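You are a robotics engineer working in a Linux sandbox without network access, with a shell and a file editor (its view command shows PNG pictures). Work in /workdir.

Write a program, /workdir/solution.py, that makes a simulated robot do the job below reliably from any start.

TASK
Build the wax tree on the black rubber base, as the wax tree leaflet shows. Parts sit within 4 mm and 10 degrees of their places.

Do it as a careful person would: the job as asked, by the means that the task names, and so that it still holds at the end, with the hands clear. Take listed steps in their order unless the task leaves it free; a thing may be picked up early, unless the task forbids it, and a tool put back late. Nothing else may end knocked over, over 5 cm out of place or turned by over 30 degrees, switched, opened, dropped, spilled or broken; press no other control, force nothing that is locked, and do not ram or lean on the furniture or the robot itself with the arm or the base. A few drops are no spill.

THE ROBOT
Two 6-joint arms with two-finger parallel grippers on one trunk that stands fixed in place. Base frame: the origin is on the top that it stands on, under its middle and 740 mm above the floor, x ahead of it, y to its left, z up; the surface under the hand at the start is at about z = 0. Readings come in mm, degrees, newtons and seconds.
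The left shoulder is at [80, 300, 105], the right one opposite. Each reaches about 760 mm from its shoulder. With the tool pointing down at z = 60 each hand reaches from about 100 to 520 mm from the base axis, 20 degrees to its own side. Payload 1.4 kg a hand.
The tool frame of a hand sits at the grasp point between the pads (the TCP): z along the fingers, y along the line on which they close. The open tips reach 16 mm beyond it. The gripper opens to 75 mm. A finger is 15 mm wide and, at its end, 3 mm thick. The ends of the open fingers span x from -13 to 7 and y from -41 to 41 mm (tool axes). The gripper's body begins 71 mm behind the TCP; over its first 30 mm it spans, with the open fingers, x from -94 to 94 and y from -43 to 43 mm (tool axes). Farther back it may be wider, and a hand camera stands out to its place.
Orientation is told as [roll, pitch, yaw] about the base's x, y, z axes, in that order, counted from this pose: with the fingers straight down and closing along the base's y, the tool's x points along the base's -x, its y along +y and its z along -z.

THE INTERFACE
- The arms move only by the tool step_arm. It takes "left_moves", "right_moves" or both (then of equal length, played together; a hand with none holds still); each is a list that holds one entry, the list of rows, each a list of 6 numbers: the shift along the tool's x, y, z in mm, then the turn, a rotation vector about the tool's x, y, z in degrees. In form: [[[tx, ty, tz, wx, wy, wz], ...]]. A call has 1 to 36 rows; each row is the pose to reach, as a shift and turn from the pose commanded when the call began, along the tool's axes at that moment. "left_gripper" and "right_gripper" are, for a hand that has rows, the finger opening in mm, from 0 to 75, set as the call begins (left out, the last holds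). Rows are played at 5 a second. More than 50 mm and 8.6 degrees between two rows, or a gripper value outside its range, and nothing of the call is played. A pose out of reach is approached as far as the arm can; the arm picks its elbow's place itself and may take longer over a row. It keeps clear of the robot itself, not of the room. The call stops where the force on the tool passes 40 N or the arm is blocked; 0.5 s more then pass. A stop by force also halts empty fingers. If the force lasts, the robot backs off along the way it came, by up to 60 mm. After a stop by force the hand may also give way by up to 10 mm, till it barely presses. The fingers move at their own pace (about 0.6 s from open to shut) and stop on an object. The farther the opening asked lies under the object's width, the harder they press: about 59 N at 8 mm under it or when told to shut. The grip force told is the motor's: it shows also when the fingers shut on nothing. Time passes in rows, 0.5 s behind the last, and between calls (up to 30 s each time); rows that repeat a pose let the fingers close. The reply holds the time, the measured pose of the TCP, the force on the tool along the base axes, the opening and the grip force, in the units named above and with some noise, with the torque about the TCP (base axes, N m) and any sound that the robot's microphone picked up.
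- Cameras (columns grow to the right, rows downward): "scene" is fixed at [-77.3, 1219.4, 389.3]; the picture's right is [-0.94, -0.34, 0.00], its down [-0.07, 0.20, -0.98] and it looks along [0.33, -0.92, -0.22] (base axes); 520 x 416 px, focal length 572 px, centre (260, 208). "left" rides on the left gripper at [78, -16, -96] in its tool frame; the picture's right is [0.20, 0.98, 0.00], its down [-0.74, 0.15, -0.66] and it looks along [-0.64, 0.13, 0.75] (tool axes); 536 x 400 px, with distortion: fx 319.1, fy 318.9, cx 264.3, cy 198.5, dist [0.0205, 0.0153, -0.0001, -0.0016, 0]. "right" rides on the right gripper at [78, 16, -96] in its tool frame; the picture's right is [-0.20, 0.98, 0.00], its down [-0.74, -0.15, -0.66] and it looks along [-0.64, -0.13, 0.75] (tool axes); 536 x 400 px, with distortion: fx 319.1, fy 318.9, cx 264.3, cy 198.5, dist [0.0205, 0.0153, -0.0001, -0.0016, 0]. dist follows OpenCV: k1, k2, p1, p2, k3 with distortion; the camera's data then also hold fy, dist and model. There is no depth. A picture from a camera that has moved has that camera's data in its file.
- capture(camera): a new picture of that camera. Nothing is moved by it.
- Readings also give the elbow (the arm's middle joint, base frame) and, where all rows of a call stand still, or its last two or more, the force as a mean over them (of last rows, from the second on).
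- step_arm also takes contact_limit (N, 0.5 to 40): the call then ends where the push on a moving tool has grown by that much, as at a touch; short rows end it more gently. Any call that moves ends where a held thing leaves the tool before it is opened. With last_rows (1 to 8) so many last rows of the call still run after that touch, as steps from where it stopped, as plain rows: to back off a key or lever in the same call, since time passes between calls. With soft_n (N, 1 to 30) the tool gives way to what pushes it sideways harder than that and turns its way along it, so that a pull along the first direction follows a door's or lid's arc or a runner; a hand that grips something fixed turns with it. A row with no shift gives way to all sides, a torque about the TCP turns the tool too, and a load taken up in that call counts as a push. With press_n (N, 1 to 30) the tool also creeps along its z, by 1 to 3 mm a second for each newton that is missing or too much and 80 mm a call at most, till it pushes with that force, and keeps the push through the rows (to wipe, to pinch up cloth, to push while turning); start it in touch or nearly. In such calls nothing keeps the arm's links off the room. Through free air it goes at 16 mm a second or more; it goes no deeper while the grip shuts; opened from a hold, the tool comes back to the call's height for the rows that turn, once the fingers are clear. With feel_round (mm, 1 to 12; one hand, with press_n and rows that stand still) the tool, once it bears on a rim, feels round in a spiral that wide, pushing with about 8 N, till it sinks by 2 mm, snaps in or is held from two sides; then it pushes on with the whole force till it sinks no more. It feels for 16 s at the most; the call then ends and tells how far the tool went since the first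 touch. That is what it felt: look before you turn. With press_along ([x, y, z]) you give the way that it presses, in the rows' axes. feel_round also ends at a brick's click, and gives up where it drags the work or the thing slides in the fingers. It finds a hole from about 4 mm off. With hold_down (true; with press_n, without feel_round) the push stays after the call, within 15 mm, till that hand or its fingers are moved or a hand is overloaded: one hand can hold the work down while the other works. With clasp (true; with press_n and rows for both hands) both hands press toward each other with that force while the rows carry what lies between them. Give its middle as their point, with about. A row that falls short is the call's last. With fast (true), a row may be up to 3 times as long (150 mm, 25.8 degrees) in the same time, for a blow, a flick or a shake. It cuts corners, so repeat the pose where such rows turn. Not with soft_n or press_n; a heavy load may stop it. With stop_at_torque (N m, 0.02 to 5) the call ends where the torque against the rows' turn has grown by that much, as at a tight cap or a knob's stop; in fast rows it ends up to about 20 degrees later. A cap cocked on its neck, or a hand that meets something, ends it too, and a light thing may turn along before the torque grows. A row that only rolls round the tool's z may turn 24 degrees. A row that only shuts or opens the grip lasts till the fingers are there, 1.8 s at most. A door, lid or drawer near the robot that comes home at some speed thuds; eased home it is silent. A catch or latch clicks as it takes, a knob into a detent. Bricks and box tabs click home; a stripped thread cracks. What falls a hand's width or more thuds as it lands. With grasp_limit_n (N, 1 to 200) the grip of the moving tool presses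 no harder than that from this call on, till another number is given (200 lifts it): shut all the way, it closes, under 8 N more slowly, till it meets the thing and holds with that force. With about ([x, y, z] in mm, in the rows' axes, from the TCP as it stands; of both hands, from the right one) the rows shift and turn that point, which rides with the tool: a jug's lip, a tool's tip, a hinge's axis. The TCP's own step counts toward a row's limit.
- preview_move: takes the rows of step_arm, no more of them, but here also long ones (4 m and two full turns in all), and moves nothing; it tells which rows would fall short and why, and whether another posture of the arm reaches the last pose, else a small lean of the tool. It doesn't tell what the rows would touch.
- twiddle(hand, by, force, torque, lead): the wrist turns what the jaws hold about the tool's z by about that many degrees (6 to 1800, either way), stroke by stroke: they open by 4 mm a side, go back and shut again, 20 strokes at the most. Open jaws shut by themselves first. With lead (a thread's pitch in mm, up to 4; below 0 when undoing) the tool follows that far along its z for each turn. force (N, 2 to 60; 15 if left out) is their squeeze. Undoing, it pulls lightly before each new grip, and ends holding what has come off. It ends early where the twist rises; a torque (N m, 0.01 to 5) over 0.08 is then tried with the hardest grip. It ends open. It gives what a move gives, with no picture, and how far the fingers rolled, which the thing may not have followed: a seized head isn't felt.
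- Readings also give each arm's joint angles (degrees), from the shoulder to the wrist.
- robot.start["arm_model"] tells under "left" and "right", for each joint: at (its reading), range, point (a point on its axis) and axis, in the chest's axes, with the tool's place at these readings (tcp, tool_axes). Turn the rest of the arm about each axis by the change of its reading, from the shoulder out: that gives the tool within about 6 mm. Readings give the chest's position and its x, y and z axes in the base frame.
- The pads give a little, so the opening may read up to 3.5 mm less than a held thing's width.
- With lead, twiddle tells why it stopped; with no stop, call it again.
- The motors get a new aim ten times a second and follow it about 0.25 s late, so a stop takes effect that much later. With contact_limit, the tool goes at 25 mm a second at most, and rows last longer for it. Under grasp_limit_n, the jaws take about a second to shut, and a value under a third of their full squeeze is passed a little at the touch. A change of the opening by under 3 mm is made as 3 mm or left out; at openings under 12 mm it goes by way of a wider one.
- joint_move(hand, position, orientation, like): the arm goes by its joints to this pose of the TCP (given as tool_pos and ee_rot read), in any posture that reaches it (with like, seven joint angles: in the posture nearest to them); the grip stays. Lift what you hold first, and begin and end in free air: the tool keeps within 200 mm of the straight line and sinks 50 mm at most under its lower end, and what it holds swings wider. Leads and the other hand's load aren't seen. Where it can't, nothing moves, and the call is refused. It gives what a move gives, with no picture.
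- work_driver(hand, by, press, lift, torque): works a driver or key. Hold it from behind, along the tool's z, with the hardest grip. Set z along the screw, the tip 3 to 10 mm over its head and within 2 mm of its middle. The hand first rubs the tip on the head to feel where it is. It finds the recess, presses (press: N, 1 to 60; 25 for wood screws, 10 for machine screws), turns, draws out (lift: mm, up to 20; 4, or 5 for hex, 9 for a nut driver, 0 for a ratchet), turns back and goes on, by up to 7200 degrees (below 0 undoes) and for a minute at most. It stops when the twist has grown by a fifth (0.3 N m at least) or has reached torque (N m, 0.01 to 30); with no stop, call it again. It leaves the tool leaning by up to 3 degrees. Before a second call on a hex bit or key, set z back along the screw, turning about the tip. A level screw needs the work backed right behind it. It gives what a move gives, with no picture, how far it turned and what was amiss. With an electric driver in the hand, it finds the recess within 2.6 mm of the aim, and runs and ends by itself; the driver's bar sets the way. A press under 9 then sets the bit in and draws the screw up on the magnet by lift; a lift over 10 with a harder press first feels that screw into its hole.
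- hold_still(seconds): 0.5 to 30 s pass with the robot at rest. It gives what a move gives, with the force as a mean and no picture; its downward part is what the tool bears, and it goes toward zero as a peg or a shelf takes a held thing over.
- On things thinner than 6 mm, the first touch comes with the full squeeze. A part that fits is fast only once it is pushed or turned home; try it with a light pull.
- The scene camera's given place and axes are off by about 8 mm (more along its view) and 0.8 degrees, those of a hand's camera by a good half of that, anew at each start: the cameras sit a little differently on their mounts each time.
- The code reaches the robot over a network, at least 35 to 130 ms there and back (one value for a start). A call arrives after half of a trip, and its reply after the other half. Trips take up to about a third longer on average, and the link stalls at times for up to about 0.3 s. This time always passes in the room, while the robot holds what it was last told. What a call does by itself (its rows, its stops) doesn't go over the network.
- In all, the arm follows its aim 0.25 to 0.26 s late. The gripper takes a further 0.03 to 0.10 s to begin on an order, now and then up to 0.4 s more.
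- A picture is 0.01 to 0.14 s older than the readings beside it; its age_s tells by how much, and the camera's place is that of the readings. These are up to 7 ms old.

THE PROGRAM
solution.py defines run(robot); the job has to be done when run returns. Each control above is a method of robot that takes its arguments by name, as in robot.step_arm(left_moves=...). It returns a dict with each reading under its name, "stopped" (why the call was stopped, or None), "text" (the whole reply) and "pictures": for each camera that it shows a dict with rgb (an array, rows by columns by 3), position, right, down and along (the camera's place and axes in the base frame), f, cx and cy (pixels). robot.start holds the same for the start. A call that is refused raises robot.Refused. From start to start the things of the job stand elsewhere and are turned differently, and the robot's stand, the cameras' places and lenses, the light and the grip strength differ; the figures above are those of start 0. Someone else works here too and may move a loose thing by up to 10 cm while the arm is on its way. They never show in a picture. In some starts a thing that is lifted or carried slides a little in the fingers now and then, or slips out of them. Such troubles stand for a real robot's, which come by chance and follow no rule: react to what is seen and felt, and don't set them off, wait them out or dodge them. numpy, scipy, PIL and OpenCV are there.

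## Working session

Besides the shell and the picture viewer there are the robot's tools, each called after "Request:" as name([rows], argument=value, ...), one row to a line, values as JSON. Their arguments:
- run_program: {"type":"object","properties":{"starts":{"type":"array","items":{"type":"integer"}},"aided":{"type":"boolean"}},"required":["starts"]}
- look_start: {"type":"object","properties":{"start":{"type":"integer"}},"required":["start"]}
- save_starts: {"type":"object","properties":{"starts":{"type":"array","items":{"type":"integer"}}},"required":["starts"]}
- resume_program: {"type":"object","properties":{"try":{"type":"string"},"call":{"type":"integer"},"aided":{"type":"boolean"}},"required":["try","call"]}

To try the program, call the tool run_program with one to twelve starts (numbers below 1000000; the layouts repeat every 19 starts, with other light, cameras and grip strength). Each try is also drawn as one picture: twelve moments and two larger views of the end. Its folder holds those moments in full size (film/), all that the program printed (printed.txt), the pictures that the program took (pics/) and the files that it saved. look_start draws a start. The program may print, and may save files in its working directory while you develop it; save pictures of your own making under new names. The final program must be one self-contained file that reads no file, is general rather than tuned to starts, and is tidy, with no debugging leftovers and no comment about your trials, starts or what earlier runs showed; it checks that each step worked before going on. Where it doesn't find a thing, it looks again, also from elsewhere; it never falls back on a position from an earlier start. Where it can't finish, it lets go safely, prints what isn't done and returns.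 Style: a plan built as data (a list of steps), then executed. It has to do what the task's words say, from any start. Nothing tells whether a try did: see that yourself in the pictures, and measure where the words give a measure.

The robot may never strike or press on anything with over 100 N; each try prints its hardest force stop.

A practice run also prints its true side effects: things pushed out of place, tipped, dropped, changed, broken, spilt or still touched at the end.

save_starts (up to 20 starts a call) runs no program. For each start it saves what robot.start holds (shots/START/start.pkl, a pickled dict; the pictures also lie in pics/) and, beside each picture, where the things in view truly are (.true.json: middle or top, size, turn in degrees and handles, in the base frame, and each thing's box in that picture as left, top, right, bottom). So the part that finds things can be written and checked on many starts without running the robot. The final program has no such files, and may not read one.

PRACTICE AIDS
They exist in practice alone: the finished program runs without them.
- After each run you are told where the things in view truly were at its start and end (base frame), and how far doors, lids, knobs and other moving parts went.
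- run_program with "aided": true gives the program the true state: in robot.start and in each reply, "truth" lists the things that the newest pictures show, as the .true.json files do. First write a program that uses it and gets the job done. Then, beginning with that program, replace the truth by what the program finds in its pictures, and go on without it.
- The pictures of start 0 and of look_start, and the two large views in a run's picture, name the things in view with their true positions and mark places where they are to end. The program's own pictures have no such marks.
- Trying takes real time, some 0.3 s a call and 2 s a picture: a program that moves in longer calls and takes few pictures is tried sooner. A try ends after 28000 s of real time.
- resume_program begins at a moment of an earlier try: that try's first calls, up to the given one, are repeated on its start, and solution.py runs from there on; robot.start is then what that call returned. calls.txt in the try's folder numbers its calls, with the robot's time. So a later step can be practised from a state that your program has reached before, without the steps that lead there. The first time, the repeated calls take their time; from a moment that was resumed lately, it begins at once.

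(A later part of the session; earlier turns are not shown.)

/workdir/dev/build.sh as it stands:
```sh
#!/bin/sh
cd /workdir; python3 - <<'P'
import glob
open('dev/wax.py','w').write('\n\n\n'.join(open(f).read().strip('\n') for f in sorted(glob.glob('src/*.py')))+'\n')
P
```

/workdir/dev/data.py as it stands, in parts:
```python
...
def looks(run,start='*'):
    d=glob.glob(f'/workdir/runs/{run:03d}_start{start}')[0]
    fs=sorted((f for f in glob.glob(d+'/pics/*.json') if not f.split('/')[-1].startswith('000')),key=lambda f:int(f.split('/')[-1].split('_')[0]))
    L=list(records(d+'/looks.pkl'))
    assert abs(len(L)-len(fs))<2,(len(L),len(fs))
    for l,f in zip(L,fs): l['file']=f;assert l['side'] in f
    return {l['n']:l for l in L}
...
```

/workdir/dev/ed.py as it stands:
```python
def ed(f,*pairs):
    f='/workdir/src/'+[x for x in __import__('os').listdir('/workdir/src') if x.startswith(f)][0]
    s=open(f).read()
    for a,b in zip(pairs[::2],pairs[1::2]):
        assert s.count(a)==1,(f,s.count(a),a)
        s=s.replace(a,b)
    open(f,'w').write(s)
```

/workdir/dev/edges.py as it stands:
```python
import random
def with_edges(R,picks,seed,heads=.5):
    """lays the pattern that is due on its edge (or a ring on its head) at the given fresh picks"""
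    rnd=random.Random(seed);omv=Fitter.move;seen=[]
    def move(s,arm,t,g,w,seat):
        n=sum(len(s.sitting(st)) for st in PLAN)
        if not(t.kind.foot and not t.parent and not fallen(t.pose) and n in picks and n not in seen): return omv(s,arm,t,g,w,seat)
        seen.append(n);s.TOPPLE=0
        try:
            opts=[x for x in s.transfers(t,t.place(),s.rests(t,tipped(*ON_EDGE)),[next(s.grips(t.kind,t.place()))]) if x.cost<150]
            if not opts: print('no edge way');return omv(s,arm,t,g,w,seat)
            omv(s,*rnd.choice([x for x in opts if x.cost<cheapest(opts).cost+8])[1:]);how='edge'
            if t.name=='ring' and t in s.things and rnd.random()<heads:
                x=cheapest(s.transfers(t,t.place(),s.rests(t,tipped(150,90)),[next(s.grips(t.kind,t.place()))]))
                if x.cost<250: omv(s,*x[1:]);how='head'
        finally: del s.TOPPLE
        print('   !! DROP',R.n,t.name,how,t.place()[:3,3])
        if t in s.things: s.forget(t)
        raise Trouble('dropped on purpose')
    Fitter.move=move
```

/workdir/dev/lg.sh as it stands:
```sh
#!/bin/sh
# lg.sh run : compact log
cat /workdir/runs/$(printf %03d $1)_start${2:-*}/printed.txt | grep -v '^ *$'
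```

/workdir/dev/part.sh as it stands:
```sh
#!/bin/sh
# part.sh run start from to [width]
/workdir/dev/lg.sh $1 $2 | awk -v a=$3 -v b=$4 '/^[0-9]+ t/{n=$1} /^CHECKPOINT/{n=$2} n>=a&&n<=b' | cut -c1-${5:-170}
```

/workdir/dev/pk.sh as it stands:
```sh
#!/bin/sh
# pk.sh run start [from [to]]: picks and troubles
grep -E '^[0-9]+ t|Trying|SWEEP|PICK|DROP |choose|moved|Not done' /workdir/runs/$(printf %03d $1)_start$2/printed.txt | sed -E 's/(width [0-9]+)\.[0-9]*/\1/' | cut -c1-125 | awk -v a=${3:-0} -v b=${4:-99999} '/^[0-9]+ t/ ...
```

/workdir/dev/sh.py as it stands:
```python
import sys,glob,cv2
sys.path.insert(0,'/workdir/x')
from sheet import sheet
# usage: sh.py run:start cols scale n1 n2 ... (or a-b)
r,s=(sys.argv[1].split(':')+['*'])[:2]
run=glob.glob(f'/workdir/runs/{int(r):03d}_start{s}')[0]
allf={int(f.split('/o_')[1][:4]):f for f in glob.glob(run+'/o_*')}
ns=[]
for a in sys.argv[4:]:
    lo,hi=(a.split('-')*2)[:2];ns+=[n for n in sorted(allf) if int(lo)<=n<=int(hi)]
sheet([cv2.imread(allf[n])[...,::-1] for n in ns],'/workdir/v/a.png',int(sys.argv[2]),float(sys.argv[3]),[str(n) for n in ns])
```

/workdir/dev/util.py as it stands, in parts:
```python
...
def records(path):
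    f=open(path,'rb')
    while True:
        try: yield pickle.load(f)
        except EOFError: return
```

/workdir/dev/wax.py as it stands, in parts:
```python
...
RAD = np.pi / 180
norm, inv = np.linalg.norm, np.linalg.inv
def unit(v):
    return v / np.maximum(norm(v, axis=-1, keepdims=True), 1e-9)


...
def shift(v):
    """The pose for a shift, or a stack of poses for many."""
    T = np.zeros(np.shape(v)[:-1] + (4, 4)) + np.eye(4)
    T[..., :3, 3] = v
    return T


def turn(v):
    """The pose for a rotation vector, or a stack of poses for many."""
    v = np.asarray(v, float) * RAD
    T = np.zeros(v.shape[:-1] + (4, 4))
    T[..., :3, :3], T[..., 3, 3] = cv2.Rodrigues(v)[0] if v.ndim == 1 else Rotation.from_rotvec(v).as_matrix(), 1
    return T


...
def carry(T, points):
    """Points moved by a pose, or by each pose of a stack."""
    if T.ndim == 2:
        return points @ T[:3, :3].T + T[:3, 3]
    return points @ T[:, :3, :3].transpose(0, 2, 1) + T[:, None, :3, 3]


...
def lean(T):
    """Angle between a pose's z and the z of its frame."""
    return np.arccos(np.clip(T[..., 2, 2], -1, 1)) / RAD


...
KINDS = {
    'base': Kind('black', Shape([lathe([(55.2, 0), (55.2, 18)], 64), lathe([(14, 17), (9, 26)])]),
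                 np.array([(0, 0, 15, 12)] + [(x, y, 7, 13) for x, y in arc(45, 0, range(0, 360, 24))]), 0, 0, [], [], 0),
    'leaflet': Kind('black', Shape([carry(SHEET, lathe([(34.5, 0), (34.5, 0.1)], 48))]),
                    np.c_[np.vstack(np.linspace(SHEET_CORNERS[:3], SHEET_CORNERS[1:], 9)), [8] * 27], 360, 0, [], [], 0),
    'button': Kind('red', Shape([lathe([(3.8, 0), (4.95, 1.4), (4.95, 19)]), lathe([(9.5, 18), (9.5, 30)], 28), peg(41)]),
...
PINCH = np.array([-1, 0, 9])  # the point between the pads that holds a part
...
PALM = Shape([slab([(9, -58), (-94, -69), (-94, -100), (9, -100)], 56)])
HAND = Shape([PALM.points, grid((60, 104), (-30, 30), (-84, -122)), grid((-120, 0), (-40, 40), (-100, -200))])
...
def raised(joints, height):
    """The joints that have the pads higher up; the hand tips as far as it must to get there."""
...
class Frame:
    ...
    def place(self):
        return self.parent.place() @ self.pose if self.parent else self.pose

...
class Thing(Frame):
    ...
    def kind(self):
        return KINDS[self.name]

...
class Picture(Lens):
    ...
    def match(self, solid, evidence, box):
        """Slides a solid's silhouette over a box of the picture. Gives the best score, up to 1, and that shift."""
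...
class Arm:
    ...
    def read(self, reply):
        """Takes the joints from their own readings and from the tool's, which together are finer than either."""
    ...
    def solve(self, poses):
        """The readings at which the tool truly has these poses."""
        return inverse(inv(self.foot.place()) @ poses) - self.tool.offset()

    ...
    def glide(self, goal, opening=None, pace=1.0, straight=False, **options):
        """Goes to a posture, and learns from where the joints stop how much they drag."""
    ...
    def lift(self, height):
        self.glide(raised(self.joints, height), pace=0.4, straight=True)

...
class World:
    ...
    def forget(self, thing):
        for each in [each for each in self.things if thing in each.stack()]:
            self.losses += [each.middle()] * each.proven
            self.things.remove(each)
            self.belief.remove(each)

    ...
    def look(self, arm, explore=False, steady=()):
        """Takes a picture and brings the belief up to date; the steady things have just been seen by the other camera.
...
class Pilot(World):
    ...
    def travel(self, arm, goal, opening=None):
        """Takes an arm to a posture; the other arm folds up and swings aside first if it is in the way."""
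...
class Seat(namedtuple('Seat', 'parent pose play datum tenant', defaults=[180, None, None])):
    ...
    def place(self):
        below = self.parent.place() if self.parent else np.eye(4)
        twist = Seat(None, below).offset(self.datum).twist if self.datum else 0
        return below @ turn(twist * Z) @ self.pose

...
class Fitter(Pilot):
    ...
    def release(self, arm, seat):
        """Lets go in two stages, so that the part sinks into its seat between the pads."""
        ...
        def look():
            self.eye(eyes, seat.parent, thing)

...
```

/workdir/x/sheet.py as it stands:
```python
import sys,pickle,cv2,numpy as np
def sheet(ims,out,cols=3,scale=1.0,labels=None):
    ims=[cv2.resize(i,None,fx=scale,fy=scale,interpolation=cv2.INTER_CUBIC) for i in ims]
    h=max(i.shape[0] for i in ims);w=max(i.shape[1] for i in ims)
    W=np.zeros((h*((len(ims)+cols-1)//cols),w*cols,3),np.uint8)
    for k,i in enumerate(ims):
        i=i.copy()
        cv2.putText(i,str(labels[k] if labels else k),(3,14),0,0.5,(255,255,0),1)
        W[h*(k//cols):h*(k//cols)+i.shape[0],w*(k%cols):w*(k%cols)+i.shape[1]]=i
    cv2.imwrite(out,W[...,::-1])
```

```bash
cd /workdir/dev; sh part.sh 74 156 398 460 | grep -vE 'nudge|error'; python sh.py 74:156 5 0.7 400-460
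```

```text
398 t539.6 look l ri*1.00/42/1 wh0.97/102/1
in hand [ 0.13  0.02  0.29  0.72 -0.89  1.69]
      glide left [ 47.  -7. 114.  53.   6.  -3.] err [ 0.   -0.19  0.19 -0.61  0.06 -0.09] [237. 519. 112.] F [ 0.1 -0.1 -0.4]
      glide left [ 38. -16. 137.  37.  13.  65.] err [-0.1  -0.07 -0.08 -0.25  0.04  0.09] [210. 520.  65.] F [ 0.4  0.4 -0.3]
401 t548.5 look l ri*0.98/50/1
      glide left [ 38. -11. 143.  26.  13.  65.] err [-0.17  0.24 -0.26 -0.11  0.06  0.13] [211. 521.  22.] F [1.  0.  0.2]
      grip (np.float64(10.5),) 10.2 0.0
      grip (np.float64(19.2),) 19.2 0.2
      glide left [ 38. -16. 134.  40.  13.  65.] err [ 0.06  0.06  0.01 -0.09  0.03 -0.  ] [210. 522.  77.] F [ 0.6 -0.5 -0.1]
406 t555.0 look l 
      glide left [ 44. -17. 118.  71.   6.  32.] err [-0.09  0.01 -0.22  0.03 -0.07  0.07] [165. 467. 130.] F [-0.6  0.5 -0.2]
      glide left [ 51. -17. 119.  83.   0.   0.] err [-0.14 -0.12  0.22 -0.17  0.1   0.29] [140. 403. 127.] F [-0.5  0.1  0.2]
409 t561.3 look l wh0.90/150/2 dr1.00/26/1 dr1.00/21/2 dr1.00/30/1 dr0.96/28/1 0.98/63/61 0.98/63/43 ri0.98/63/22
CHECKPOINT 409
TREE bu +0/0 | wh -3/0 | ri -6/1 -1/0 +2/3 -5/7
choose cost 39  5.2 s
PICK 409 left ring(241.2,517.8,11.7 y-87 l89.4 e6 m0) width 6 tilt 45
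      glide left [ 86.  14. 117.  66. -40. -62.] err [ 0.11 -0.18  0.08 -0.13 -0.02 -0.  ] [208. 532.  84.] F [-0.3  1.4  0.3]
411 t572.2 look l ri0.94/65/6 dr0.92/25/24 0.96/24/67 dr0.96/24/4 dr1.00/27/17
      glide left [ 86.  19. 119.  61. -40. -61.] err [ 0.16  0.08  0.21 -0.02 -0.15  0.13] [208. 530.  52.] F [ 0.1  0.  -0.2]
413 t574.1 look l ri0.97/81/6 dr1.00/15/3 dr0.92/26/9 dr1.00/33/9
      glide left [ 86.  23. 122.  54. -40. -61.] err [ 0.16 -0.82 -0.5   1.54 -0.08  0.16] [209. 531.  29.] F [-3.2  0.6  5.6]
415 t576.8 look l ri0.90/87/4
417 t578.4 look l ri0.89/94/4
419 t580.0 look l ri0.94/89/4
421 t581.7 look l ri0.98/89/3
423 t583.3 look l ri0.94/88/2
425 t585.0 look l ri0.92/84/3
      grip (0,) 7.5 32.1
428 t588.1 look l ri*1.00/48/1~6
      glide left [ 86.  15. 116.  68. -40. -61.] err [-0.06  0.25 -0.05  0.25 -0.12 -0.28] [210. 533.  83.] F [-0.7  0.4  0.4]
430 t590.6 look l ri*1.00/42/2 dr0.81/26/10 dr1.00/24/4 dr1.00/27/5
in hand [-6.07 -0.06  8.43 -3.12 -2.53 -1.74]
Trying again: the ring sits badly in the hand.
      grip (0,) 7.5 31.9
433 t592.4 look l ri*1.00/44/0~6 dr0.85/26/7 dr0.92/24/1 dr0.96/27/4
435 t593.3 look r 
CHECKPOINT 435
TREE bu +0/0 | wh -3/0 | ri -6/1 -1/0 +2/3 -5/7
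      glide left [ 52.  10. 106.  79. -33. -19.] err [-0.02 -0.11 -0.01  0.12  0.08  0.05] [275. 417. 125.] F [-1.5  0.   0.4]
      glide left [ 19.   9. 109.  72. -26.  24.] err [ 0.04 -0.06 -0.02 -0.18  0.16  0.  ] [293. 325.  82.] F [-0.9 -0.3 -0.5]
438 t602.4 look l ri*1.00/48/1 wh0.96/110/1 ba1.00/61/2 dr1.00/28/3 dr1.00/41/1 dr1.00/39/1 ri0.96/84/5 ri0.99/74/3 ri0.97/32/1 le1.00/50/0 cr1.00/17/1 cr1.00/25/0 cr0.94
      glide left [ 19.  12. 116.  61. -26.  24.] err [ 0.01  0.16  0.02  0.08 -0.03 -0.17] [293. 323.  38.] F [-1.1 -0.6  0. ]
      grip (np.float64(10.8),) 10.5 0.0
      grip (np.float64(19.5),) 19.5 0.0
      glide left [ 19.   8. 108.  74. -26.  24.] err [ 0.01 -0.14  0.34 -0.15 -0.02 -0.02] [292. 323.  93.] F [-0.1 -1.  -0.1]
443 t609.2 look l wh0.97/82/1 ba1.00/88/1 dr0.96/28/2 dr1.00/36/1 dr1.00/36/1 ri0.95/44/3 ri0.97/71/3 ri0.97/32/2 cr1.00/32/1 cr1.00/35/0 cr1.00/33/0 ri0.94/65/19
CHECKPOINT 443
TREE bu -0/0 | wh +3/0 | ri -6/1 -1/0 +2/3 -4/7
choose cost 141 relay 6.1 s
PICK 443 left ring(287.7,307.7,-0.9 y155 l45.0 e8 m0) width 18.197396414829342 tilt 45
      glide left [  5.   4. 108.  69.   0. -17.] err [ 0.04  0.09 -0.01  0.22 -0.31  0.17] [303. 314.  93.] F [-1.3 -0.7 -0.1]
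445 t618.3 look l wh1.00/98/2 ba1.00/72/3 ri0.99/86/5 ri0.93/57/1 riMISS dr1.00/28/1 dr0.97/29/1 dr0.94/16/7
Trying again: the ring is not where it should be.
447 t619.2 look l wh1.00/95/4 ba0.99/72/3 ri1.00/88/4 ri0.96/55/1 dr1.00/28/1 dr1.00/29/1 dr1.00/15/5 riMISS
449 t620.3 look r 
      glide left [ -2.  -8. 112.  80.   3.  39.] err [ 0.2   0.11  0.08 -0.09 -0.1  -0.01] [247. 334. 128.] F [ 0.2 -0.2  0.5]
451 t624.8 look l wh0.98/68/1 ba1.00/79/1 dr1.00/27/3 dr1.00/29/0 ri0.96/57/1 dr0.93/15/2 ri1.00/61/0 ri0.96/28/0 ri0.89/55/4
CHECKPOINT 451
TREE bu -0/0 | wh +2/0 | ri -6/0 -1/0 +2/3 -4/8
choose cost 149 relay 6.2 s
PICK 451 left ring(287.9,307.5,-1.7 y155 l45.0 e8 m0) width 23.358225844531887 tilt 54
      glide left [  2.  -9. 120.  58.  -9.  38.] err [-0.02 -0.09  0.15  0.12  0.16 -0.22] [299. 317.  91.] F [ 0.   0.3 -0.3]
453 t633.1 look l wh0.93/62/1 ba1.00/95/1 dr1.00/40/0 0.87/69/80 ri0.87/69/10 dr0.97/40/1 ri1.00/83/1 le1.00/20/1 cr1.00/27/1 cr0.97/29/0
      glide left [  6. -11. 129.  47. -14.  42.] err [ 0.11  0.19 -0.27 -0.03  0.2  -0.06] [303. 318.  58.] F [ 0.5 -1.2  0.4]
455 t635.1 look l dr0.98/59/2 ba1.00/102/2 wh0.98/44/1 riMISS dr0.94/52/2 ri0.99/87/2 cr1.00/23/1 cr1.00/27/0
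Trying again: the ring is not where it should be.
      glide left [  6. -12. 120.  58. -14.  42.] err [-0.08 -0.1   0.08 -0.02  0.06 -0.11] [302. 318. 103.] F [ 0.1 -0.4  0.7]
458 t638.2 look l wh0.97/74/0 ba1.00/93/0 dr0.97/39/1 ri0.95/88/2 ri1.00/26/1 le1.00/29/1 cr0.97/33/1 cr1.00/29/0 cr1.00/21/1 ri0.88/58/23
460 t639.2 look r 
CHECKPOINT 460
TREE bu -0/0 | wh +3/0 | ri -6/0 -1/0 +2/3 -4/7
   !! SWEEP 460 ring(289.2,306.2,-3.0 y151 l44.1 e8 m0) (-27, 'left', array([308., 335.,  17.]), array([288., 259.,  17.]), 10) 0.5 s
      glide left [ -3. -14. 131.  54.  -1. 100.] err [ 0.   -0.39  0.3  -0.23 -0.06  0.05] [308. 335.  67.] F [ 0.1  0.1 -0.4]
```

View /workdir/v/a.png

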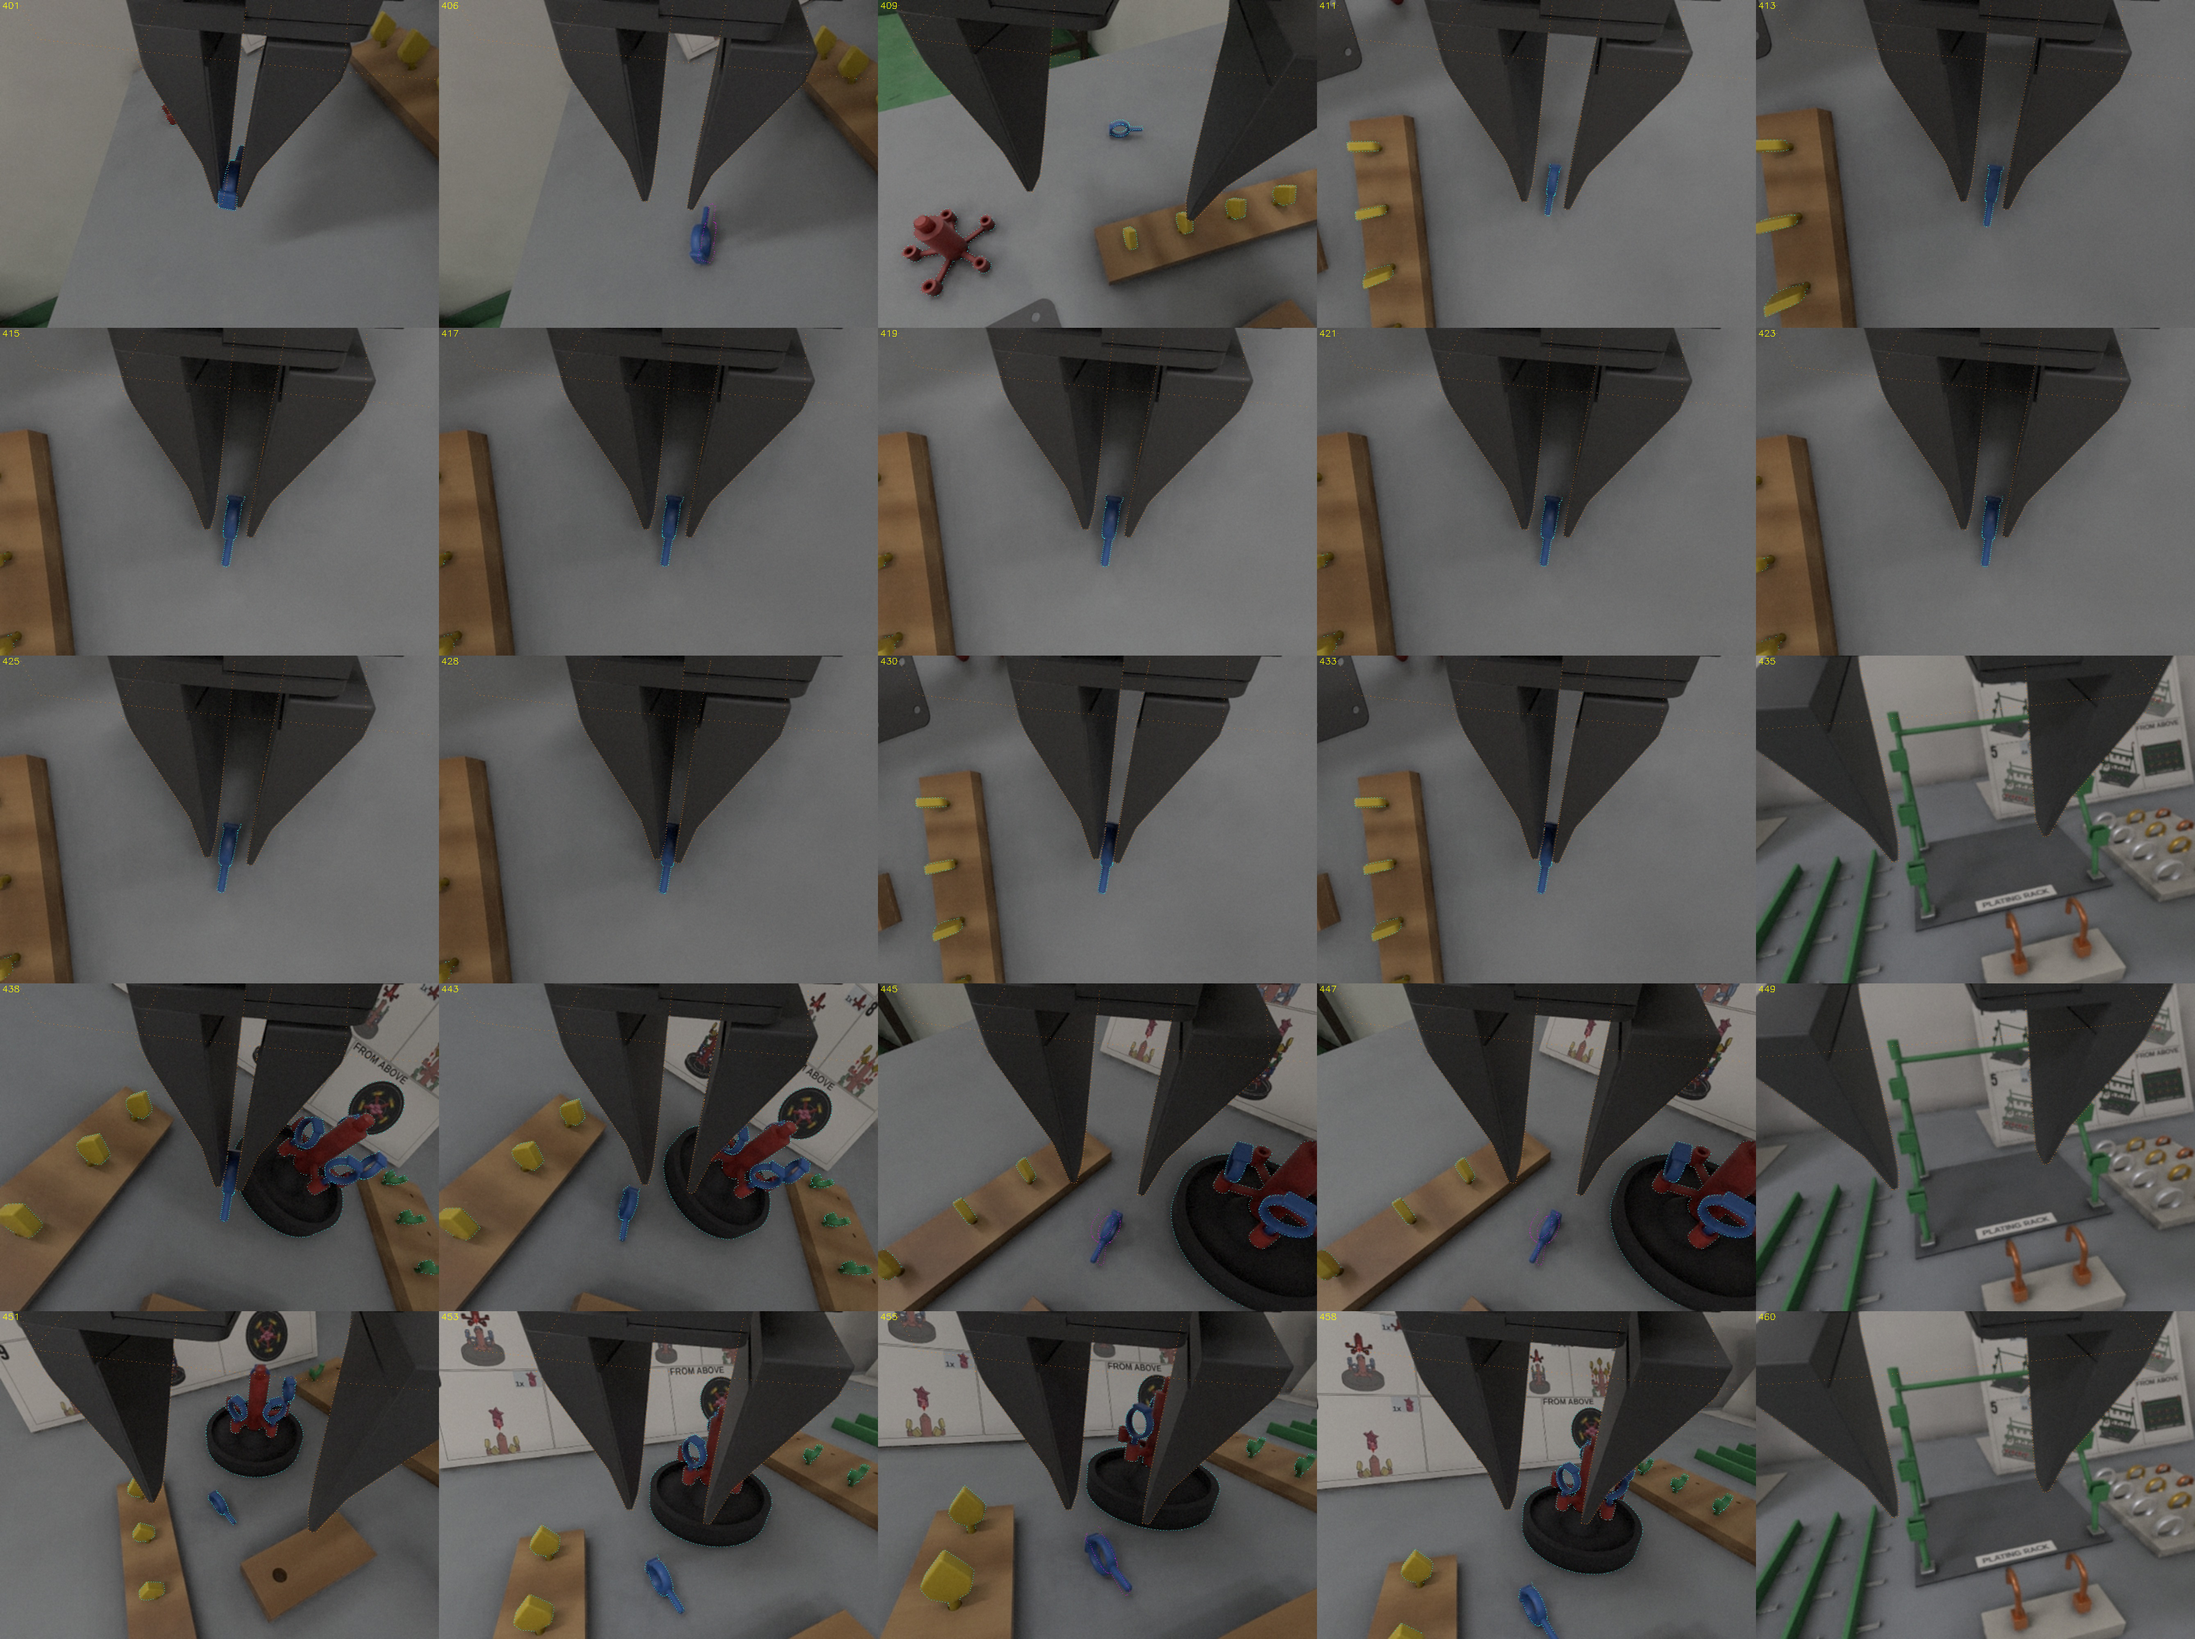

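```bash
cd /workdir/dev; awk '/^413 t/,/^433 t/' ../runs/074_start156/printed.txt | cut -c1-150; cat > t2.py <<'E'
from util import *
for r in records('/workdir/runs/074_start156/looks.pkl'):
    if 405<=r['n']<=440 and r['side']=='left':
        tool=r['tools'][0][0]
        for name,T,v,m in r['things']:
            if name=='ring' and norm(T[:3,3])<260:
                P=r['cam']@T
                g=inv(T)@tool
                if P[2,3]<30 or r['n']>426 and norm(carry(g,PINCH))<50: print(r['n'],v,'mid',carry(P,KINDS['ring'].shape.middle),'lean %.0f'%lean(P),'pinch',carry(g,PINCH),'tilt %.0f'%(180-lean(g)),[t['centre'] for t in r['truth'] if 'ring' in t['name']][:1])
E
python t2.py
```

```text
413 t574.1 look l ri0.97/81/6 dr1.00/15/3 dr0.92/26/9 dr1.00/33/9
      glide left [ 86.  23. 122.  54. -40. -61.] err [ 0.16 -0.82 -0.5   1.54 -0.08  0.16] [209. 531.  29.] F [-3.2  0.6  5.6]
415 t576.8 look l ri0.90/87/4
      error [ 1.43  4.15 -6.74  1.42  0.14 -0.07]
      nudge [-0.32  2.15  0.   -1.49  0.    0.71] got [ 0.    0.23 -0.21  0.29 -0.02  0.2 ]
417 t578.4 look l ri0.89/94/4
      error [ 1.38  4.14 -7.01  1.54  0.29 -0.05]
      nudge [-0.31  2.25 -0.   -1.51  0.    0.8 ] got [ 0.    0.26 -0.25  0.38  0.01  0.51]
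419 t580.0 look l ri0.94/89/4
      error [ 1.71  4.52 -7.1   1.66  0.51  0.04]
      nudge [-0.34  2.29  0.   -1.48  0.    0.  ] got [-0.04  0.24 -0.36  0.52 -0.   -0.08]
421 t581.7 look l ri0.98/89/3
      error [ 1.66  4.52 -7.53  2.03  0.54  0.02]
      nudge [-0.4   2.35  0.   -1.75  0.    1.17] got [ 0.12  0.28 -0.31  0.51  0.03  0.99]
423 t583.3 look l ri0.94/88/2
      error [ 2.37  5.52 -7.82  2.06  0.69  0.22]
      nudge [ 0.    0.    2.24 -4.   -0.43 -1.86] got [ 0.25 -0.87  1.09 -1.91 -0.92 -1.85]
425 t585.0 look l ri0.92/84/3
      error [ 1.12  2.09 -8.1   1.9   0.93 -0.41]
      nudge [-1.24  1.28  0.   -1.43  2.26  0.  ] got [-0.53  0.01 -0.19  0.22  1.   -0.06]
      grip (0,) 7.5 32.1
428 t588.1 look l ri*1.00/48/1~6
      glide left [ 86.  15. 116.  68. -40. -61.] err [-0.06  0.25 -0.05  0.25 -0.12 -0.28] [210. 533.  83.] F [-0.7  0.4  0.4]
430 t590.6 look l ri*1.00/42/2 dr0.81/26/10 dr1.00/24/4 dr1.00/27/5
in hand [-6.07 -0.06  8.43 -3.12 -2.53 -1.74]
Trying again: the ring sits badly in the hand.
      grip (0,) 7.5 31.9
433 t592.4 look l ri*1.00/44/0~6 dr0.85/26/7 dr0.92/24/1 dr0.96/27/4
406 None mid [221.81 520.93  10.76] lean 88 pinch [51.6  24.82 30.83] tilt 89 [[397.0, 213.0, 60.0]]
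411 True mid [223.69 524.7   12.3 ] lean 90 pinch [64.63  1.06 29.81] tilt 46 [[397.0, 213.0, 60.0]]
413 True mid [224.24 525.4   11.71] lean 90 pinch [32.89 -0.25 29.15] tilt 45 [[397.0, 213.0, 60.0]]
415 True mid [224.4  525.52  11.51] lean 90 pinch [10.72 -0.11 29.4 ] tilt 45 [[397.0, 213.0, 60.0]]
417 True mid [224.51 525.59  11.39] lean 89 pinch [11.09 -0.   29.45] tilt 44 [[397.0, 213.0, 60.0]]
419 True mid [224.56 525.64  11.31] lean 89 pinch [11.18 -0.46 29.63] tilt 44 [[397.0, 213.0, 60.0]]
421 True mid [224.63 525.69  11.23] lean 89 pinch [11.75 -0.27 29.69] tilt 43 [[397.0, 213.0, 60.0]]
423 True mid [224.7  525.73  11.15] lean 89 pinch [12.11 -1.23 29.98] tilt 43 [[397.0, 213.0, 60.0]]
425 True mid [224.75 525.78  11.07] lean 89 pinch [12.67  2.17 30.22] tilt 43 [[397.0, 213.0, 60.0]]
428 True mid [224.94 525.9   10.69] lean 88 pinch [11.12 -0.12 29.56] tilt 43 [[397.0, 213.0, 60.0]]
430 True mid [225.12 525.54  64.42] lean 88 pinch [11.08 -0.18 29.82] tilt 43 [[397.0, 213.0, 60.0]]
433 True mid [225.41 525.36  63.44] lean 87 pinch [11.88 -0.22 30.36] tilt 42 [[397.0, 213.0, 60.0]]
438 True mid [296.09 313.33  58.43] lean 48 pinch [12.09 -0.21 30.21] tilt 42 [[397.0, 213.0, 60.0]]
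```

```bash
cd /workdir; cat src/f_arm.py
```

```text
# ---------------------------------------------------------------- moving an arm

class Arm:
    KICK = np.array([2, 1.45, 1.4, 1.35, 1.5, 1.35])  # a jerk of one row stirs a joint at this many times its friction
    YIELD = np.array([0.45, 0.65, 0.65, 0.45, 0.4, 0.4])  # and the joint follows this share of the rest
    FINEST = np.array([0.08, 0.2, 0.2, 0.06, 0.06, 0.06])  # give or take this much

    def __init__(self, robot, side, belief):
        self.robot, self.side, self.stand = robot, side, shift(FEET[side])
        data = robot.start['pictures'][side]
        eye = shift(data['position'])
        eye[:3, :3] = Rotation.from_matrix(np.c_[data['right'], data['down'], data['along']]).as_matrix()
        self.foot = Frame(belief, None, self.stand, variance([2, 2, 3, 0.7, 0.9, 0.01]))
        self.tool = Tool(belief, self.foot)
        self.camera = Frame(belief, self.tool, inv(self.told(robot.start)) @ eye, variance([3, 3, 5, 0.4, 0.4, 0.4]))
        self.lens = Lens(data)
        self.kicks, self.drags, self.strays = np.array([self.KICK, self.KICK]), np.ones((2, 6)), np.zeros(6)
        self.mate, self.held, self.deliveries, self.finger_fits, self.trail = None, None, 0, 0, []
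        self.aim = inverse(inv(self.stand) @ self.told(robot.start))
        self.read(robot.start)

    def told(self, reply):
        pose = shift(reply[f'{self.side}_tool_pos'])
        pose[:3, :3] = Rotation.from_euler('xyz', reply[f'{self.side}_ee_rot'], degrees=True).as_matrix()
        return pose @ FINGERS_DOWN

    def read(self, reply):
        """Takes the joints from their own readings and from the tool's, which together are finer than either."""
        self.angles, self.opening = list(reply[f'{self.side}_joint angles']), reply[f'{self.side}_opening']
        self.force = np.array(reply[f'{self.side}_contact_force'])
        mirror = 1 if self.side == 'right' else -1
        rough = (np.delete(self.angles, 2) - [0, 0, 0, 0, 90, 0]) * [mirror, 1, 1, 1, -mirror, mirror]
        weights = np.repeat([0.3, 0.75], 3)
        miss = six_of(inv(self.stand @ forward(rough)[0]) @ self.told(reply)) * weights
        rates = jacobian(rough) * weights[:, None]
        self.joints = rough + np.linalg.solve(rates.T @ rates + np.eye(6), rates.T @ miss)
        self.tool.follow(self.joints, self.aim)

    def solve(self, poses):
        """The readings at which the tool truly has these poses."""
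        return inverse(inv(self.foot.place()) @ poses) - self.tool.offset()

    def poses(self, joints):
        return self.foot.place() @ forward(joints + self.tool.offset())[0]

    def rates(self, point):
        """How a point of the tool moves and turns, along the table's axes, for a degree of each joint."""
        frame = self.tool.place() @ shift(point)
        return adjoint(shift(-frame[:3, 3]) @ self.tool.place()) @ jacobian(self.joints + self.tool.offset())

    def solids(self):
        tool = self.tool.place()
        fingers = [Solid('black', shape, tool @ shift(side * self.opening / 2 * Y)) for side, shape in FINGERS.items()]
        return fingers + [Solid('black', PALM, tool)]

    def settle(self):
        """Sets the aim to where the arm is, so that rows count from a known pose."""
        pose = self.stand @ forward(self.joints)[0]
        angles = Rotation.from_matrix((pose @ FINGERS_DOWN)[:3, :3]).as_euler('xyz', degrees=True)
        with suppress(self.robot.Refused):
            reply = self.robot.joint_move(hand=self.side, position=pose[:3, 3].tolist(), orientation=angles.tolist(),
                                          like=self.angles)
            self.aim = self.joints
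            self.read(reply)

    def play(self, rows, opening=None, **options):
        """Plays rows of joint angles, with more rows between those that lie too far apart."""
        rows = np.vstack([self.aim, *rows])
        poses = forward(rows)[0]
        steps = six_of(inv(poses[:-1]) @ poses[1:])
        parts = 1 + np.maximum(norm(steps[:, :3], axis=1) / 47, norm(steps[:, 3:], axis=1) / 8.2).astype(int)
        rows = np.vstack([np.linspace(a, b, n + 1)[1:] for a, b, n in zip(rows, rows[1:], parts)])
        if opening is not None:
            options[f'{self.side}_gripper'] = float(min(opening, 75))
        for chunk in np.array_split(rows, -(-len(rows) // 36)):
            moves = six_of(inv(forward(self.aim)[0]) @ forward(chunk)[0])
            reply = self.robot.step_arm(**{f'{self.side}_moves': [moves.tolist()]}, **options)
            self.aim = chunk[-1]
            self.read(reply)
            if reply['stopped'] or 'out of reach' in reply['text']:
                for arm in (self, self.mate) if reply['stopped'] else [self]:  # a stop ends the commands of both arms
                    arm.aim = arm.joints
                    arm.settle()
                raise Trouble(reply['stopped'] or f'the {self.side} arm does not reach its goal')

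    def grip(self, opening, **options):
        self.play([self.aim] * 2, opening, **options)

    def lead(self, joints, way):
        """How far the aim has to be ahead of joints that are to move in a way."""
        back, forth = friction(joints) * self.drags
        return np.where(way > 0, forth, -back) * (way != 0)

    def course(self, goal, pace, straight):
        """The rows that lead to a posture, on the shortest way for the joints or for the tool."""
        way = goal - self.joints
        poses = forward(np.linspace(self.joints, goal, 9))[0]
        steps = 8 * six_of(inv(poses[:-1]) @ poses[1:])
        count = 2 + int(max(norm(steps[:, :3], axis=1).max() / 26, norm(steps[:, 3:], axis=1).max() / 5) / pace)
        halfway = inverse(poses[0] @ motion(six_of(inv(poses[0]) @ poses[-1]) / 2))
        bow = 4 * (halfway - self.joints - way / 2) * straight
        shares = (1 - np.cos(np.linspace(0, np.pi, count + 1)[1:, None])) / 2
        slopes = way + (1 - 2 * shares) * bow
        return self.joints + shares * (way + (1 - shares) * bow) + self.lead(goal, slopes * (np.abs(slopes) > 0.3))

    def glide(self, goal, opening=None, pace=1.0, straight=False, **options):
        """Goes to a posture, and learns from where the joints stop how much they drag."""
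        rows = self.course(goal, pace, straight)
        self.play([rows, rows[-1], goal], opening, **options)
        self.strays[:] = 0
        short, lead = goal - self.joints, rows[-1] - goal
        if norm(jacobian(goal) @ short / np.repeat([25, 4], 3)) > 1:
            self.settle()
            raise Trouble(f'the {self.side} arm fell short')
        lesson = np.clip(short * lead / (lead ** 2 + 0.01), -0.4, 0.4)
        self.drags = np.clip(self.drags + 0.2 * lesson * [lead < 0, lead > 0], 0.5, 2)

    def lift(self, height):
        self.glide(raised(self.joints, height), pace=0.4, straight=True)

    def press(self, goal, point, force):
        """Goes to a posture nearby and bears down at a point of the tool. Then it lets up and stays where it is."""
        lead = -force * self.rates(point)[2] / (1000 * RAD * STIFFNESS)
        rows = self.course(goal, 0.15, False)
        self.play([rows, rows[-1] + lead / 2] + [rows[-1] + lead] * 2)
        self.play([self.joints])

    def sink(self, point, depth):
        """Lowers a point of the tool by the shoulder alone, on a known arc, while friction locks the other joints."""
        self.nudge(-SHOULDER * depth / self.rates(point)[2, 1])

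    def nudge(self, change):
        """Turns joints by a little. Small turns are made as jerks, whose size is learnt from how far the joints follow."""
        start, sign, size = self.joints, np.sign(change), np.abs(change)
        jerked, which = size < 0.6, ((sign > 0).astype(int), np.arange(6))
        lag, lead = friction(start)[which], self.lead(start, change * ~jerked)
        first = np.where(jerked, sign * (self.kicks[which] * lag + size / self.YIELD), lead + 0.7 * change)
        self.play([start + row for row in [first] + [lead + change] * (0 if jerked.all() else 3) + [change]])
        followed = (self.joints - start) * sign
        lesson = np.clip(0.4 * (size - followed) / self.YIELD, -0.3, 0.3) / lag + 0.08 * (followed < 0.04)
        self.kicks[which] = np.clip(self.kicks[which] + lesson * jerked * (size > 0), 0.6, 2.8)
        self.strays += 0.5 * (np.abs(followed - size) - self.strays) * jerked * (size > 0)

    def strictness(self, point, tolerance):
        """Like `rates`, in tolerances; a shift sideways counts as it will be when the shoulder has made up the height."""
        rates = self.rates(point)
        slant = rates[:, 1] / rates[2, 1] * [1, 1, 0, 1, 1, 1]
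        return (rates - np.outer(slant, rates[2])) / np.array(tolerance)[:, None]

    def mend(self, goal, rates):
        """Nudges the arm toward a posture by those few joints that promise the most, and rather not by those that have
        strayed lately. Tells whether any nudge promised a gain."""
        error = rates @ (goal - self.joints)
        chosen = grid(*[(0, 1)] * 6)
        changes = chosen * (np.linalg.pinv(rates * chosen[:, None]) @ error)
        scatter = chosen * np.clip(0.06 + 0.35 * np.abs(changes), self.FINEST, 0.25) * norm(rates, axis=0)
        left = ((error - changes @ rates.T) ** 2).sum(1)
        costs = left + left ** 2 / 8 + (scatter ** 2).sum(1)
        gainful, wary = costs < costs[0], chosen @ (np.maximum(self.strays - 0.2, 0) * norm(rates, axis=0)) ** 2
        if not gainful.any():
            return False
        change = changes[gainful][(costs + wary)[gainful].argmin()]
        if leeway(self.joints + change) < 0:
            raise Trouble(f'the {self.side} arm does not reach that far')
        self.nudge(change / max(1, np.abs(change).max() / 4))
        return True
```

```bash
cd /workdir/dev; cat > t3.py <<'E'
# low grasps: model height of the hand's body when the fingers shut, against the miss in height
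from util import *
import glob
rows=[]
for d in sorted(glob.glob('/workdir/runs/0[67]*_start*')):
    try: L=open(d+'/printed.txt').read().splitlines();recs={r['n']:r for r in records(d+'/looks.pkl')}
    except Exception: continue
    pick=None
    for l in L:
        m=re.match(r'PICK (\d+) (\w+) (\w+)\(.* l([\d.]+) .*width ([\d.]+) tilt (-?\d+)',l)
        if m: pick=m if float(m[4])>30 else None;err=None
        m=re.match(r'(\d+) t',l)
        if m:n=int(m[1])
        if pick and 'error [' in l: err=np.fromstring(l.split('[')[1][:-1],sep=' ')
        if pick and 'grip (0,)' in l and err is not None and n in recs:
            r=recs[n];T=r['cam']@r['tools'][r['side']=='right'][0]
            rows.append((carry(T,HAND.points)[:,2].min(),carry(T,PALM.points)[:,2].min(),180-lean(T),T[2,1],err[2]*1.5,d[14:],n,pick[3],pick[5][:4],pick[6]));pick=None
for r in sorted(rows,key=lambda r:r[0]+r[4])[:45]: print('body %.0f palm %.0f lean %.0f y %.2f miss %.1f'%r[:5],*r[5:])
E
python t3.py
```

```text
body 10 palm 10 lean 49 y -0.01 miss -16.6 067_start133 423 ring 6 44
body 11 palm 11 lean 45 y -0.05 miss -13.2 060_start110 706 ring 6 26
body 11 palm 11 lean 46 y -0.01 miss -12.1 074_start156 425 ring 6 45
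body 11 palm 11 lean 43 y -0.04 miss -8.2 067_start133 612 ring 6 46
body 12 palm 12 lean 43 y -0.01 miss -9.7 065_start110 736 ring 6 47
body 12 palm 12 lean 44 y -0.00 miss -8.7 067_start133 388 ring 6 45
body 12 palm 12 lean 42 y -0.01 miss -5.9 067_start133 579 ring 6 46
body 12 palm 12 lean 41 y -0.02 miss -5.3 070_start142 95 button 19 50
body 12 palm 12 lean 41 y 0.01 miss -4.4 067_start133 543 ring 6 46
body 12 palm 12 lean 39 y -0.00 miss -3.3 067_start123 86 button 19 50
body 13 palm 13 lean 39 y -0.00 miss -3.7 066_start115 669 ring 6 51
body 18 palm 18 lean 36 y 0.01 miss -2.9 070_start139 970 drop 6 38
body 18 palm 52 lean 38 y 0.12 miss -2.8 070_start141 1086 drop 18.4 -68
body 18 palm 18 lean 36 y 0.01 miss -2.2 070_start144 988 drop 6 38
body 17 palm 17 lean 37 y -0.02 miss -0.2 069_start125 445 ring 22 51
body 23 palm 23 lean 37 y 0.02 miss -6.4 067_start123 331 ring 6 53
body 20 palm 62 lean 41 y -0.01 miss -3.1 067_start125 348 ring 22.3 92
body 21 palm 21 lean 35 y -0.02 miss -4.1 074_start156 554 ring 22 52
body 20 palm 54 lean 37 y 0.09 miss -2.6 070_start140 954 drop 17.1 -59
body 29 palm 29 lean 36 y -0.03 miss -10.0 070_start138 364 ring 22 54
body 22 palm 22 lean 34 y 0.00 miss -3.1 067_start133 1276 drop 6 40
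body 27 palm 70 lean 41 y 0.01 miss -4.5 067_start133 357 ring 8.37 -75
body 26 palm 26 lean 32 y -0.05 miss -3.4 067_start126 298 ring 22 54
body 27 palm 27 lean 32 y 0.01 miss -3.2 067_start125 371 ring 22 54
body 29 palm 29 lean 29 y -0.15 miss -4.4 067_start130 1374 star 30 73
body 26 palm 26 lean 32 y 0.00 miss -0.6 070_start142 1289 drop 17 57
body 30 palm 30 lean 33 y -0.03 miss -4.4 070_start138 340 ring 22 54
body 27 palm 27 lean 33 y 0.09 miss -1.6 067_start129 1190 star 30 68
body 28 palm 59 lean 34 y -0.02 miss -3.0 067_start126 693 crescent 22.9 119
body 30 palm 30 lean 31 y -0.01 miss -2.7 064_start115 1009 ring 22 55
body 31 palm 31 lean 29 y 0.17 miss -3.6 070_start142 1518 star 30 74
body 30 palm 30 lean 30 y -0.08 miss -2.7 070_start138 407 ring 22 54
body 31 palm 31 lean 29 y 0.05 miss -3.1 070_start141 1107 drop 17 62
body 27 palm 27 lean 32 y -0.03 miss 0.5 067_start129 289 ring 22 55
body 31 palm 31 lean 30 y -0.02 miss -3.0 067_start130 953 crescent 6 38
body 34 palm 34 lean 27 y 0.11 miss -4.8 068_start125 1492 star 30 72
body 31 palm 31 lean 31 y 0.00 miss -2.2 067_start132 192 ring 22 56
body 33 palm 33 lean 30 y -0.00 miss -2.4 060_start110 833 ring 22 54
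body 34 palm 34 lean 29 y 0.01 miss -3.3 067_start127 231 ring 6 59
body 34 palm 34 lean 28 y 0.02 miss -3.6 070_start140 980 drop 17 61
body 35 palm 35 lean 27 y 0.15 miss -3.8 067_start132 1177 drop 17 61
body 31 palm 31 lean 29 y -0.01 miss -0.2 067_start128 1211 drop 17 60
body 33 palm 33 lean 27 y 0.15 miss -2.2 067_start131 957 drop 17 63
body 34 palm 34 lean 28 y -0.02 miss -2.7 070_start143 497 crescent 23 62
body 36 palm 36 lean 28 y 0.00 miss -4.0 067_start130 672 crescent 23 61
```

```bash
cd /workdir/dev; cat > e61.py <<'E'
from ed import ed
ed('i_','(clear > 1) & (body > 2)','(clear > 1) & (body > 13)',
'TOPPLE = 25','TOPPLE = 35',
'''        """Lays the held thing down on the table. It may roll over, so it counts as missed till it is seen again."""
        self.travel(arm, raised(arm.solve(seat.pose @ inv(arm.held.pose)), 45))
        self.look(arm)
        arm.glide(raised(arm.solve(seat.pose @ inv(arm.held.pose)), 2), pace=0.4, straight=True)
        arm.held.tries, arm.held.misses = [], [Z]
        self.release(arm, seat)
        arm.lift(55)
        self.look(arm)
''','''        """Lays the held thing down on the table, and draws the fingers out lengthwise, in case it leans on one.
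        A pattern that has toppled has to be found anew."""
        thing = arm.held
        self.travel(arm, raised(arm.solve(seat.pose @ inv(thing.pose)), 45))
        self.look(arm)
        arm.glide(raised(arm.solve(seat.pose @ inv(thing.pose)), 2), pace=0.4, straight=True)
        thing.tries.clear()
        self.release(arm, seat)
        if thing.kind.foot and abs(heel(seat.pose)) < 2 * self.TOPPLE:
            self.forget(thing)
        arm.glide(raised(arm.solve(arm.tool.place() @ shift(-25 * Z)), 1), pace=0.4, straight=True)
        arm.lift(35)
        self.look(arm)
''',
'''        heel = np.arcsin(np.clip(pose[2, 1], -1, 1)) / RAD
        if thing.kind.foot and abs(heel) < self.TOPPLE:
            pose = turn((self.TOPPLE - heel) * unit(np.cross(pose[:3, 1], Z))) @ pose
''','''        if thing.kind.foot and abs(heel(pose)) < self.TOPPLE:
            pose = turn((self.TOPPLE - heel(pose)) * unit(np.cross(pose[:3, 1], Z))) @ pose
''')
ed('a_','''def slanted(T):''','''def heel(T):
    """Angle by which a pose's y rises above the level."""
    return np.arcsin(np.clip(T[2, 1], -1, 1)) / RAD


def slanted(T):''')
E
python e61.py; cd ..; sh dev/build.sh; sed -i 's/s.TOPPLE=0$/s.TOPPLE=0/' dev/edges.py; ls runs/074_start156/ck_*; echo "[('072_start156',354,3,1,1),('072_start156',636,5,1,1),('072_start156',914,7,1,1),('074_start156',409,3,1,1)]" > dev/job.txt; head -3 runs/074_start156/calls.txt
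```

```text
runs/074_start156/ck_354.pkl
runs/074_start156/ck_386.pkl
runs/074_start156/ck_409.pkl
runs/074_start156/ck_435.pkl
runs/074_start156/ck_443.pkl
runs/074_start156/ck_451.pkl
runs/074_start156/ck_460.pkl
runs/074_start156/ck_471.pkl
runs/074_start156/ck_493.pkl
runs/074_start156/ck_541.pkl
1 0.8 s joint_move
2 0.8 s capture
3 1.8 s joint_move
```

Request:
resume_program(try="074_start156", call=409, aided=true)

```text
start 156: the program ran to its end; ended at 711 s after 101 calls; force stops 0; side effects: none; picture: runs/075_start156/film.png
truly, at the start (base frame, mm): rubber sprue base middle [373.0, 230.0, 13.0], turned 76.0 degrees; wax sprue button middle [322.0, 585.0, 21.0], turned 32.0 degrees; wax runner wheel middle [32.0, 469.0, 29.0], turned -107.0 degrees; wax ring pattern middle [293.0, 35.0, 24.0], turned -82.0 degrees; wax ring pattern middle [339.0, 42.0, 24.0], turned -82.0 degrees; wax ring pattern middle [384.0, 48.0, 24.0], turned -82.0 degrees; wax ring pattern middle [430.0, 54.0, 24.0], turned -82.0 degrees; wax runner wheel middle [312.0, 513.0, 29.0], turned -99.0 degrees; wax crescent pattern middle [241.0, 79.0, 20.0], turned -82.0 degrees; wax crescent pattern middle [286.0, 85.0, 20.0], turned -82.0 degrees; wax crescent pattern middle [332.0, 91.0, 20.0], turned -82.0 degrees; wax crescent pattern middle [377.0, 97.0, 20.0], turned -82.0 degrees; wax crescent pattern middle [423.0, 104.0, 20.0], turned -82.0 degrees; wax runner wheel middle [449.0, 561.0, 29.0], turned 12.0 degrees; wax drop pattern middle [165.0, 403.0, 24.0], turned -100.0 degrees; wax drop pattern middle [210.0, 395.0, 24.0], turned -100.0 degrees
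truly, at the end (base frame, mm): rubber sprue base middle [373.0, 230.0, 13.0], turned 76.0 degrees; wax sprue button middle [373.0, 230.0, 29.0], turned -67.0 degrees; wax runner wheel middle [32.0, 469.0, 29.0], turned -107.0 degrees; wax ring pattern middle [398.0, 212.0, 60.0], turned 62.0 degrees; wax ring pattern middle [342.0, 230.0, 60.0], turned 94.0 degrees; wax ring pattern middle [398.0, 249.0, 60.0], turned -57.0 degrees; wax ring pattern middle [363.0, 201.0, 60.0], turned -16.0 degrees; wax ring pattern middle [363.0, 260.0, 60.0], turned 13.0 degrees; wax runner wheel middle [372.0, 233.0, 67.0], turned -162.0 degrees; wax crescent pattern middle [241.0, 78.0, 20.0], turned -82.0 degrees; wax crescent pattern middle [286.0, 85.0, 20.0], turned -82.0 degrees; wax crescent pattern middle [332.0, 91.0, 20.0], turned -82.0 degrees; wax crescent pattern middle [377.0, 97.0, 20.0], turned -82.0 degrees; wax crescent pattern middle [423.0, 104.0, 20.0], turned -82.0 degrees; wax runner wheel middle [449.0, 561.0, 29.0], turned 12.0 degrees; wax drop pattern middle [165.0, 403.0, 24.0], turned -100.0 degrees
```

```bash
cd /workdir/dev; sh pk.sh 75 156; grep -E 'TREE|Error' ../runs/075_start156/printed.txt | tail -2
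```

```text
PICK 409 left ring(241.2,517.8,11.7 y-87 l89.4 e6 m0) width 6 tilt 51 113 5.9
411 Trying again: the ring is not where it should be. 
PICK 417 left ring(343.3,236.4,41.0 y84 l1.0 e14 m0) width 6 tilt 10 21 5.6
PICK 468 left ring(312.5,499.8,4.7 y-108 l91.7 e2 m0) width 22 tilt 57 52 6.0
TREE bu -0/0 | wh +1/0 | ri +3/2 +2/1 +8/0 -4/0 -5/0
SystemError: enough
```

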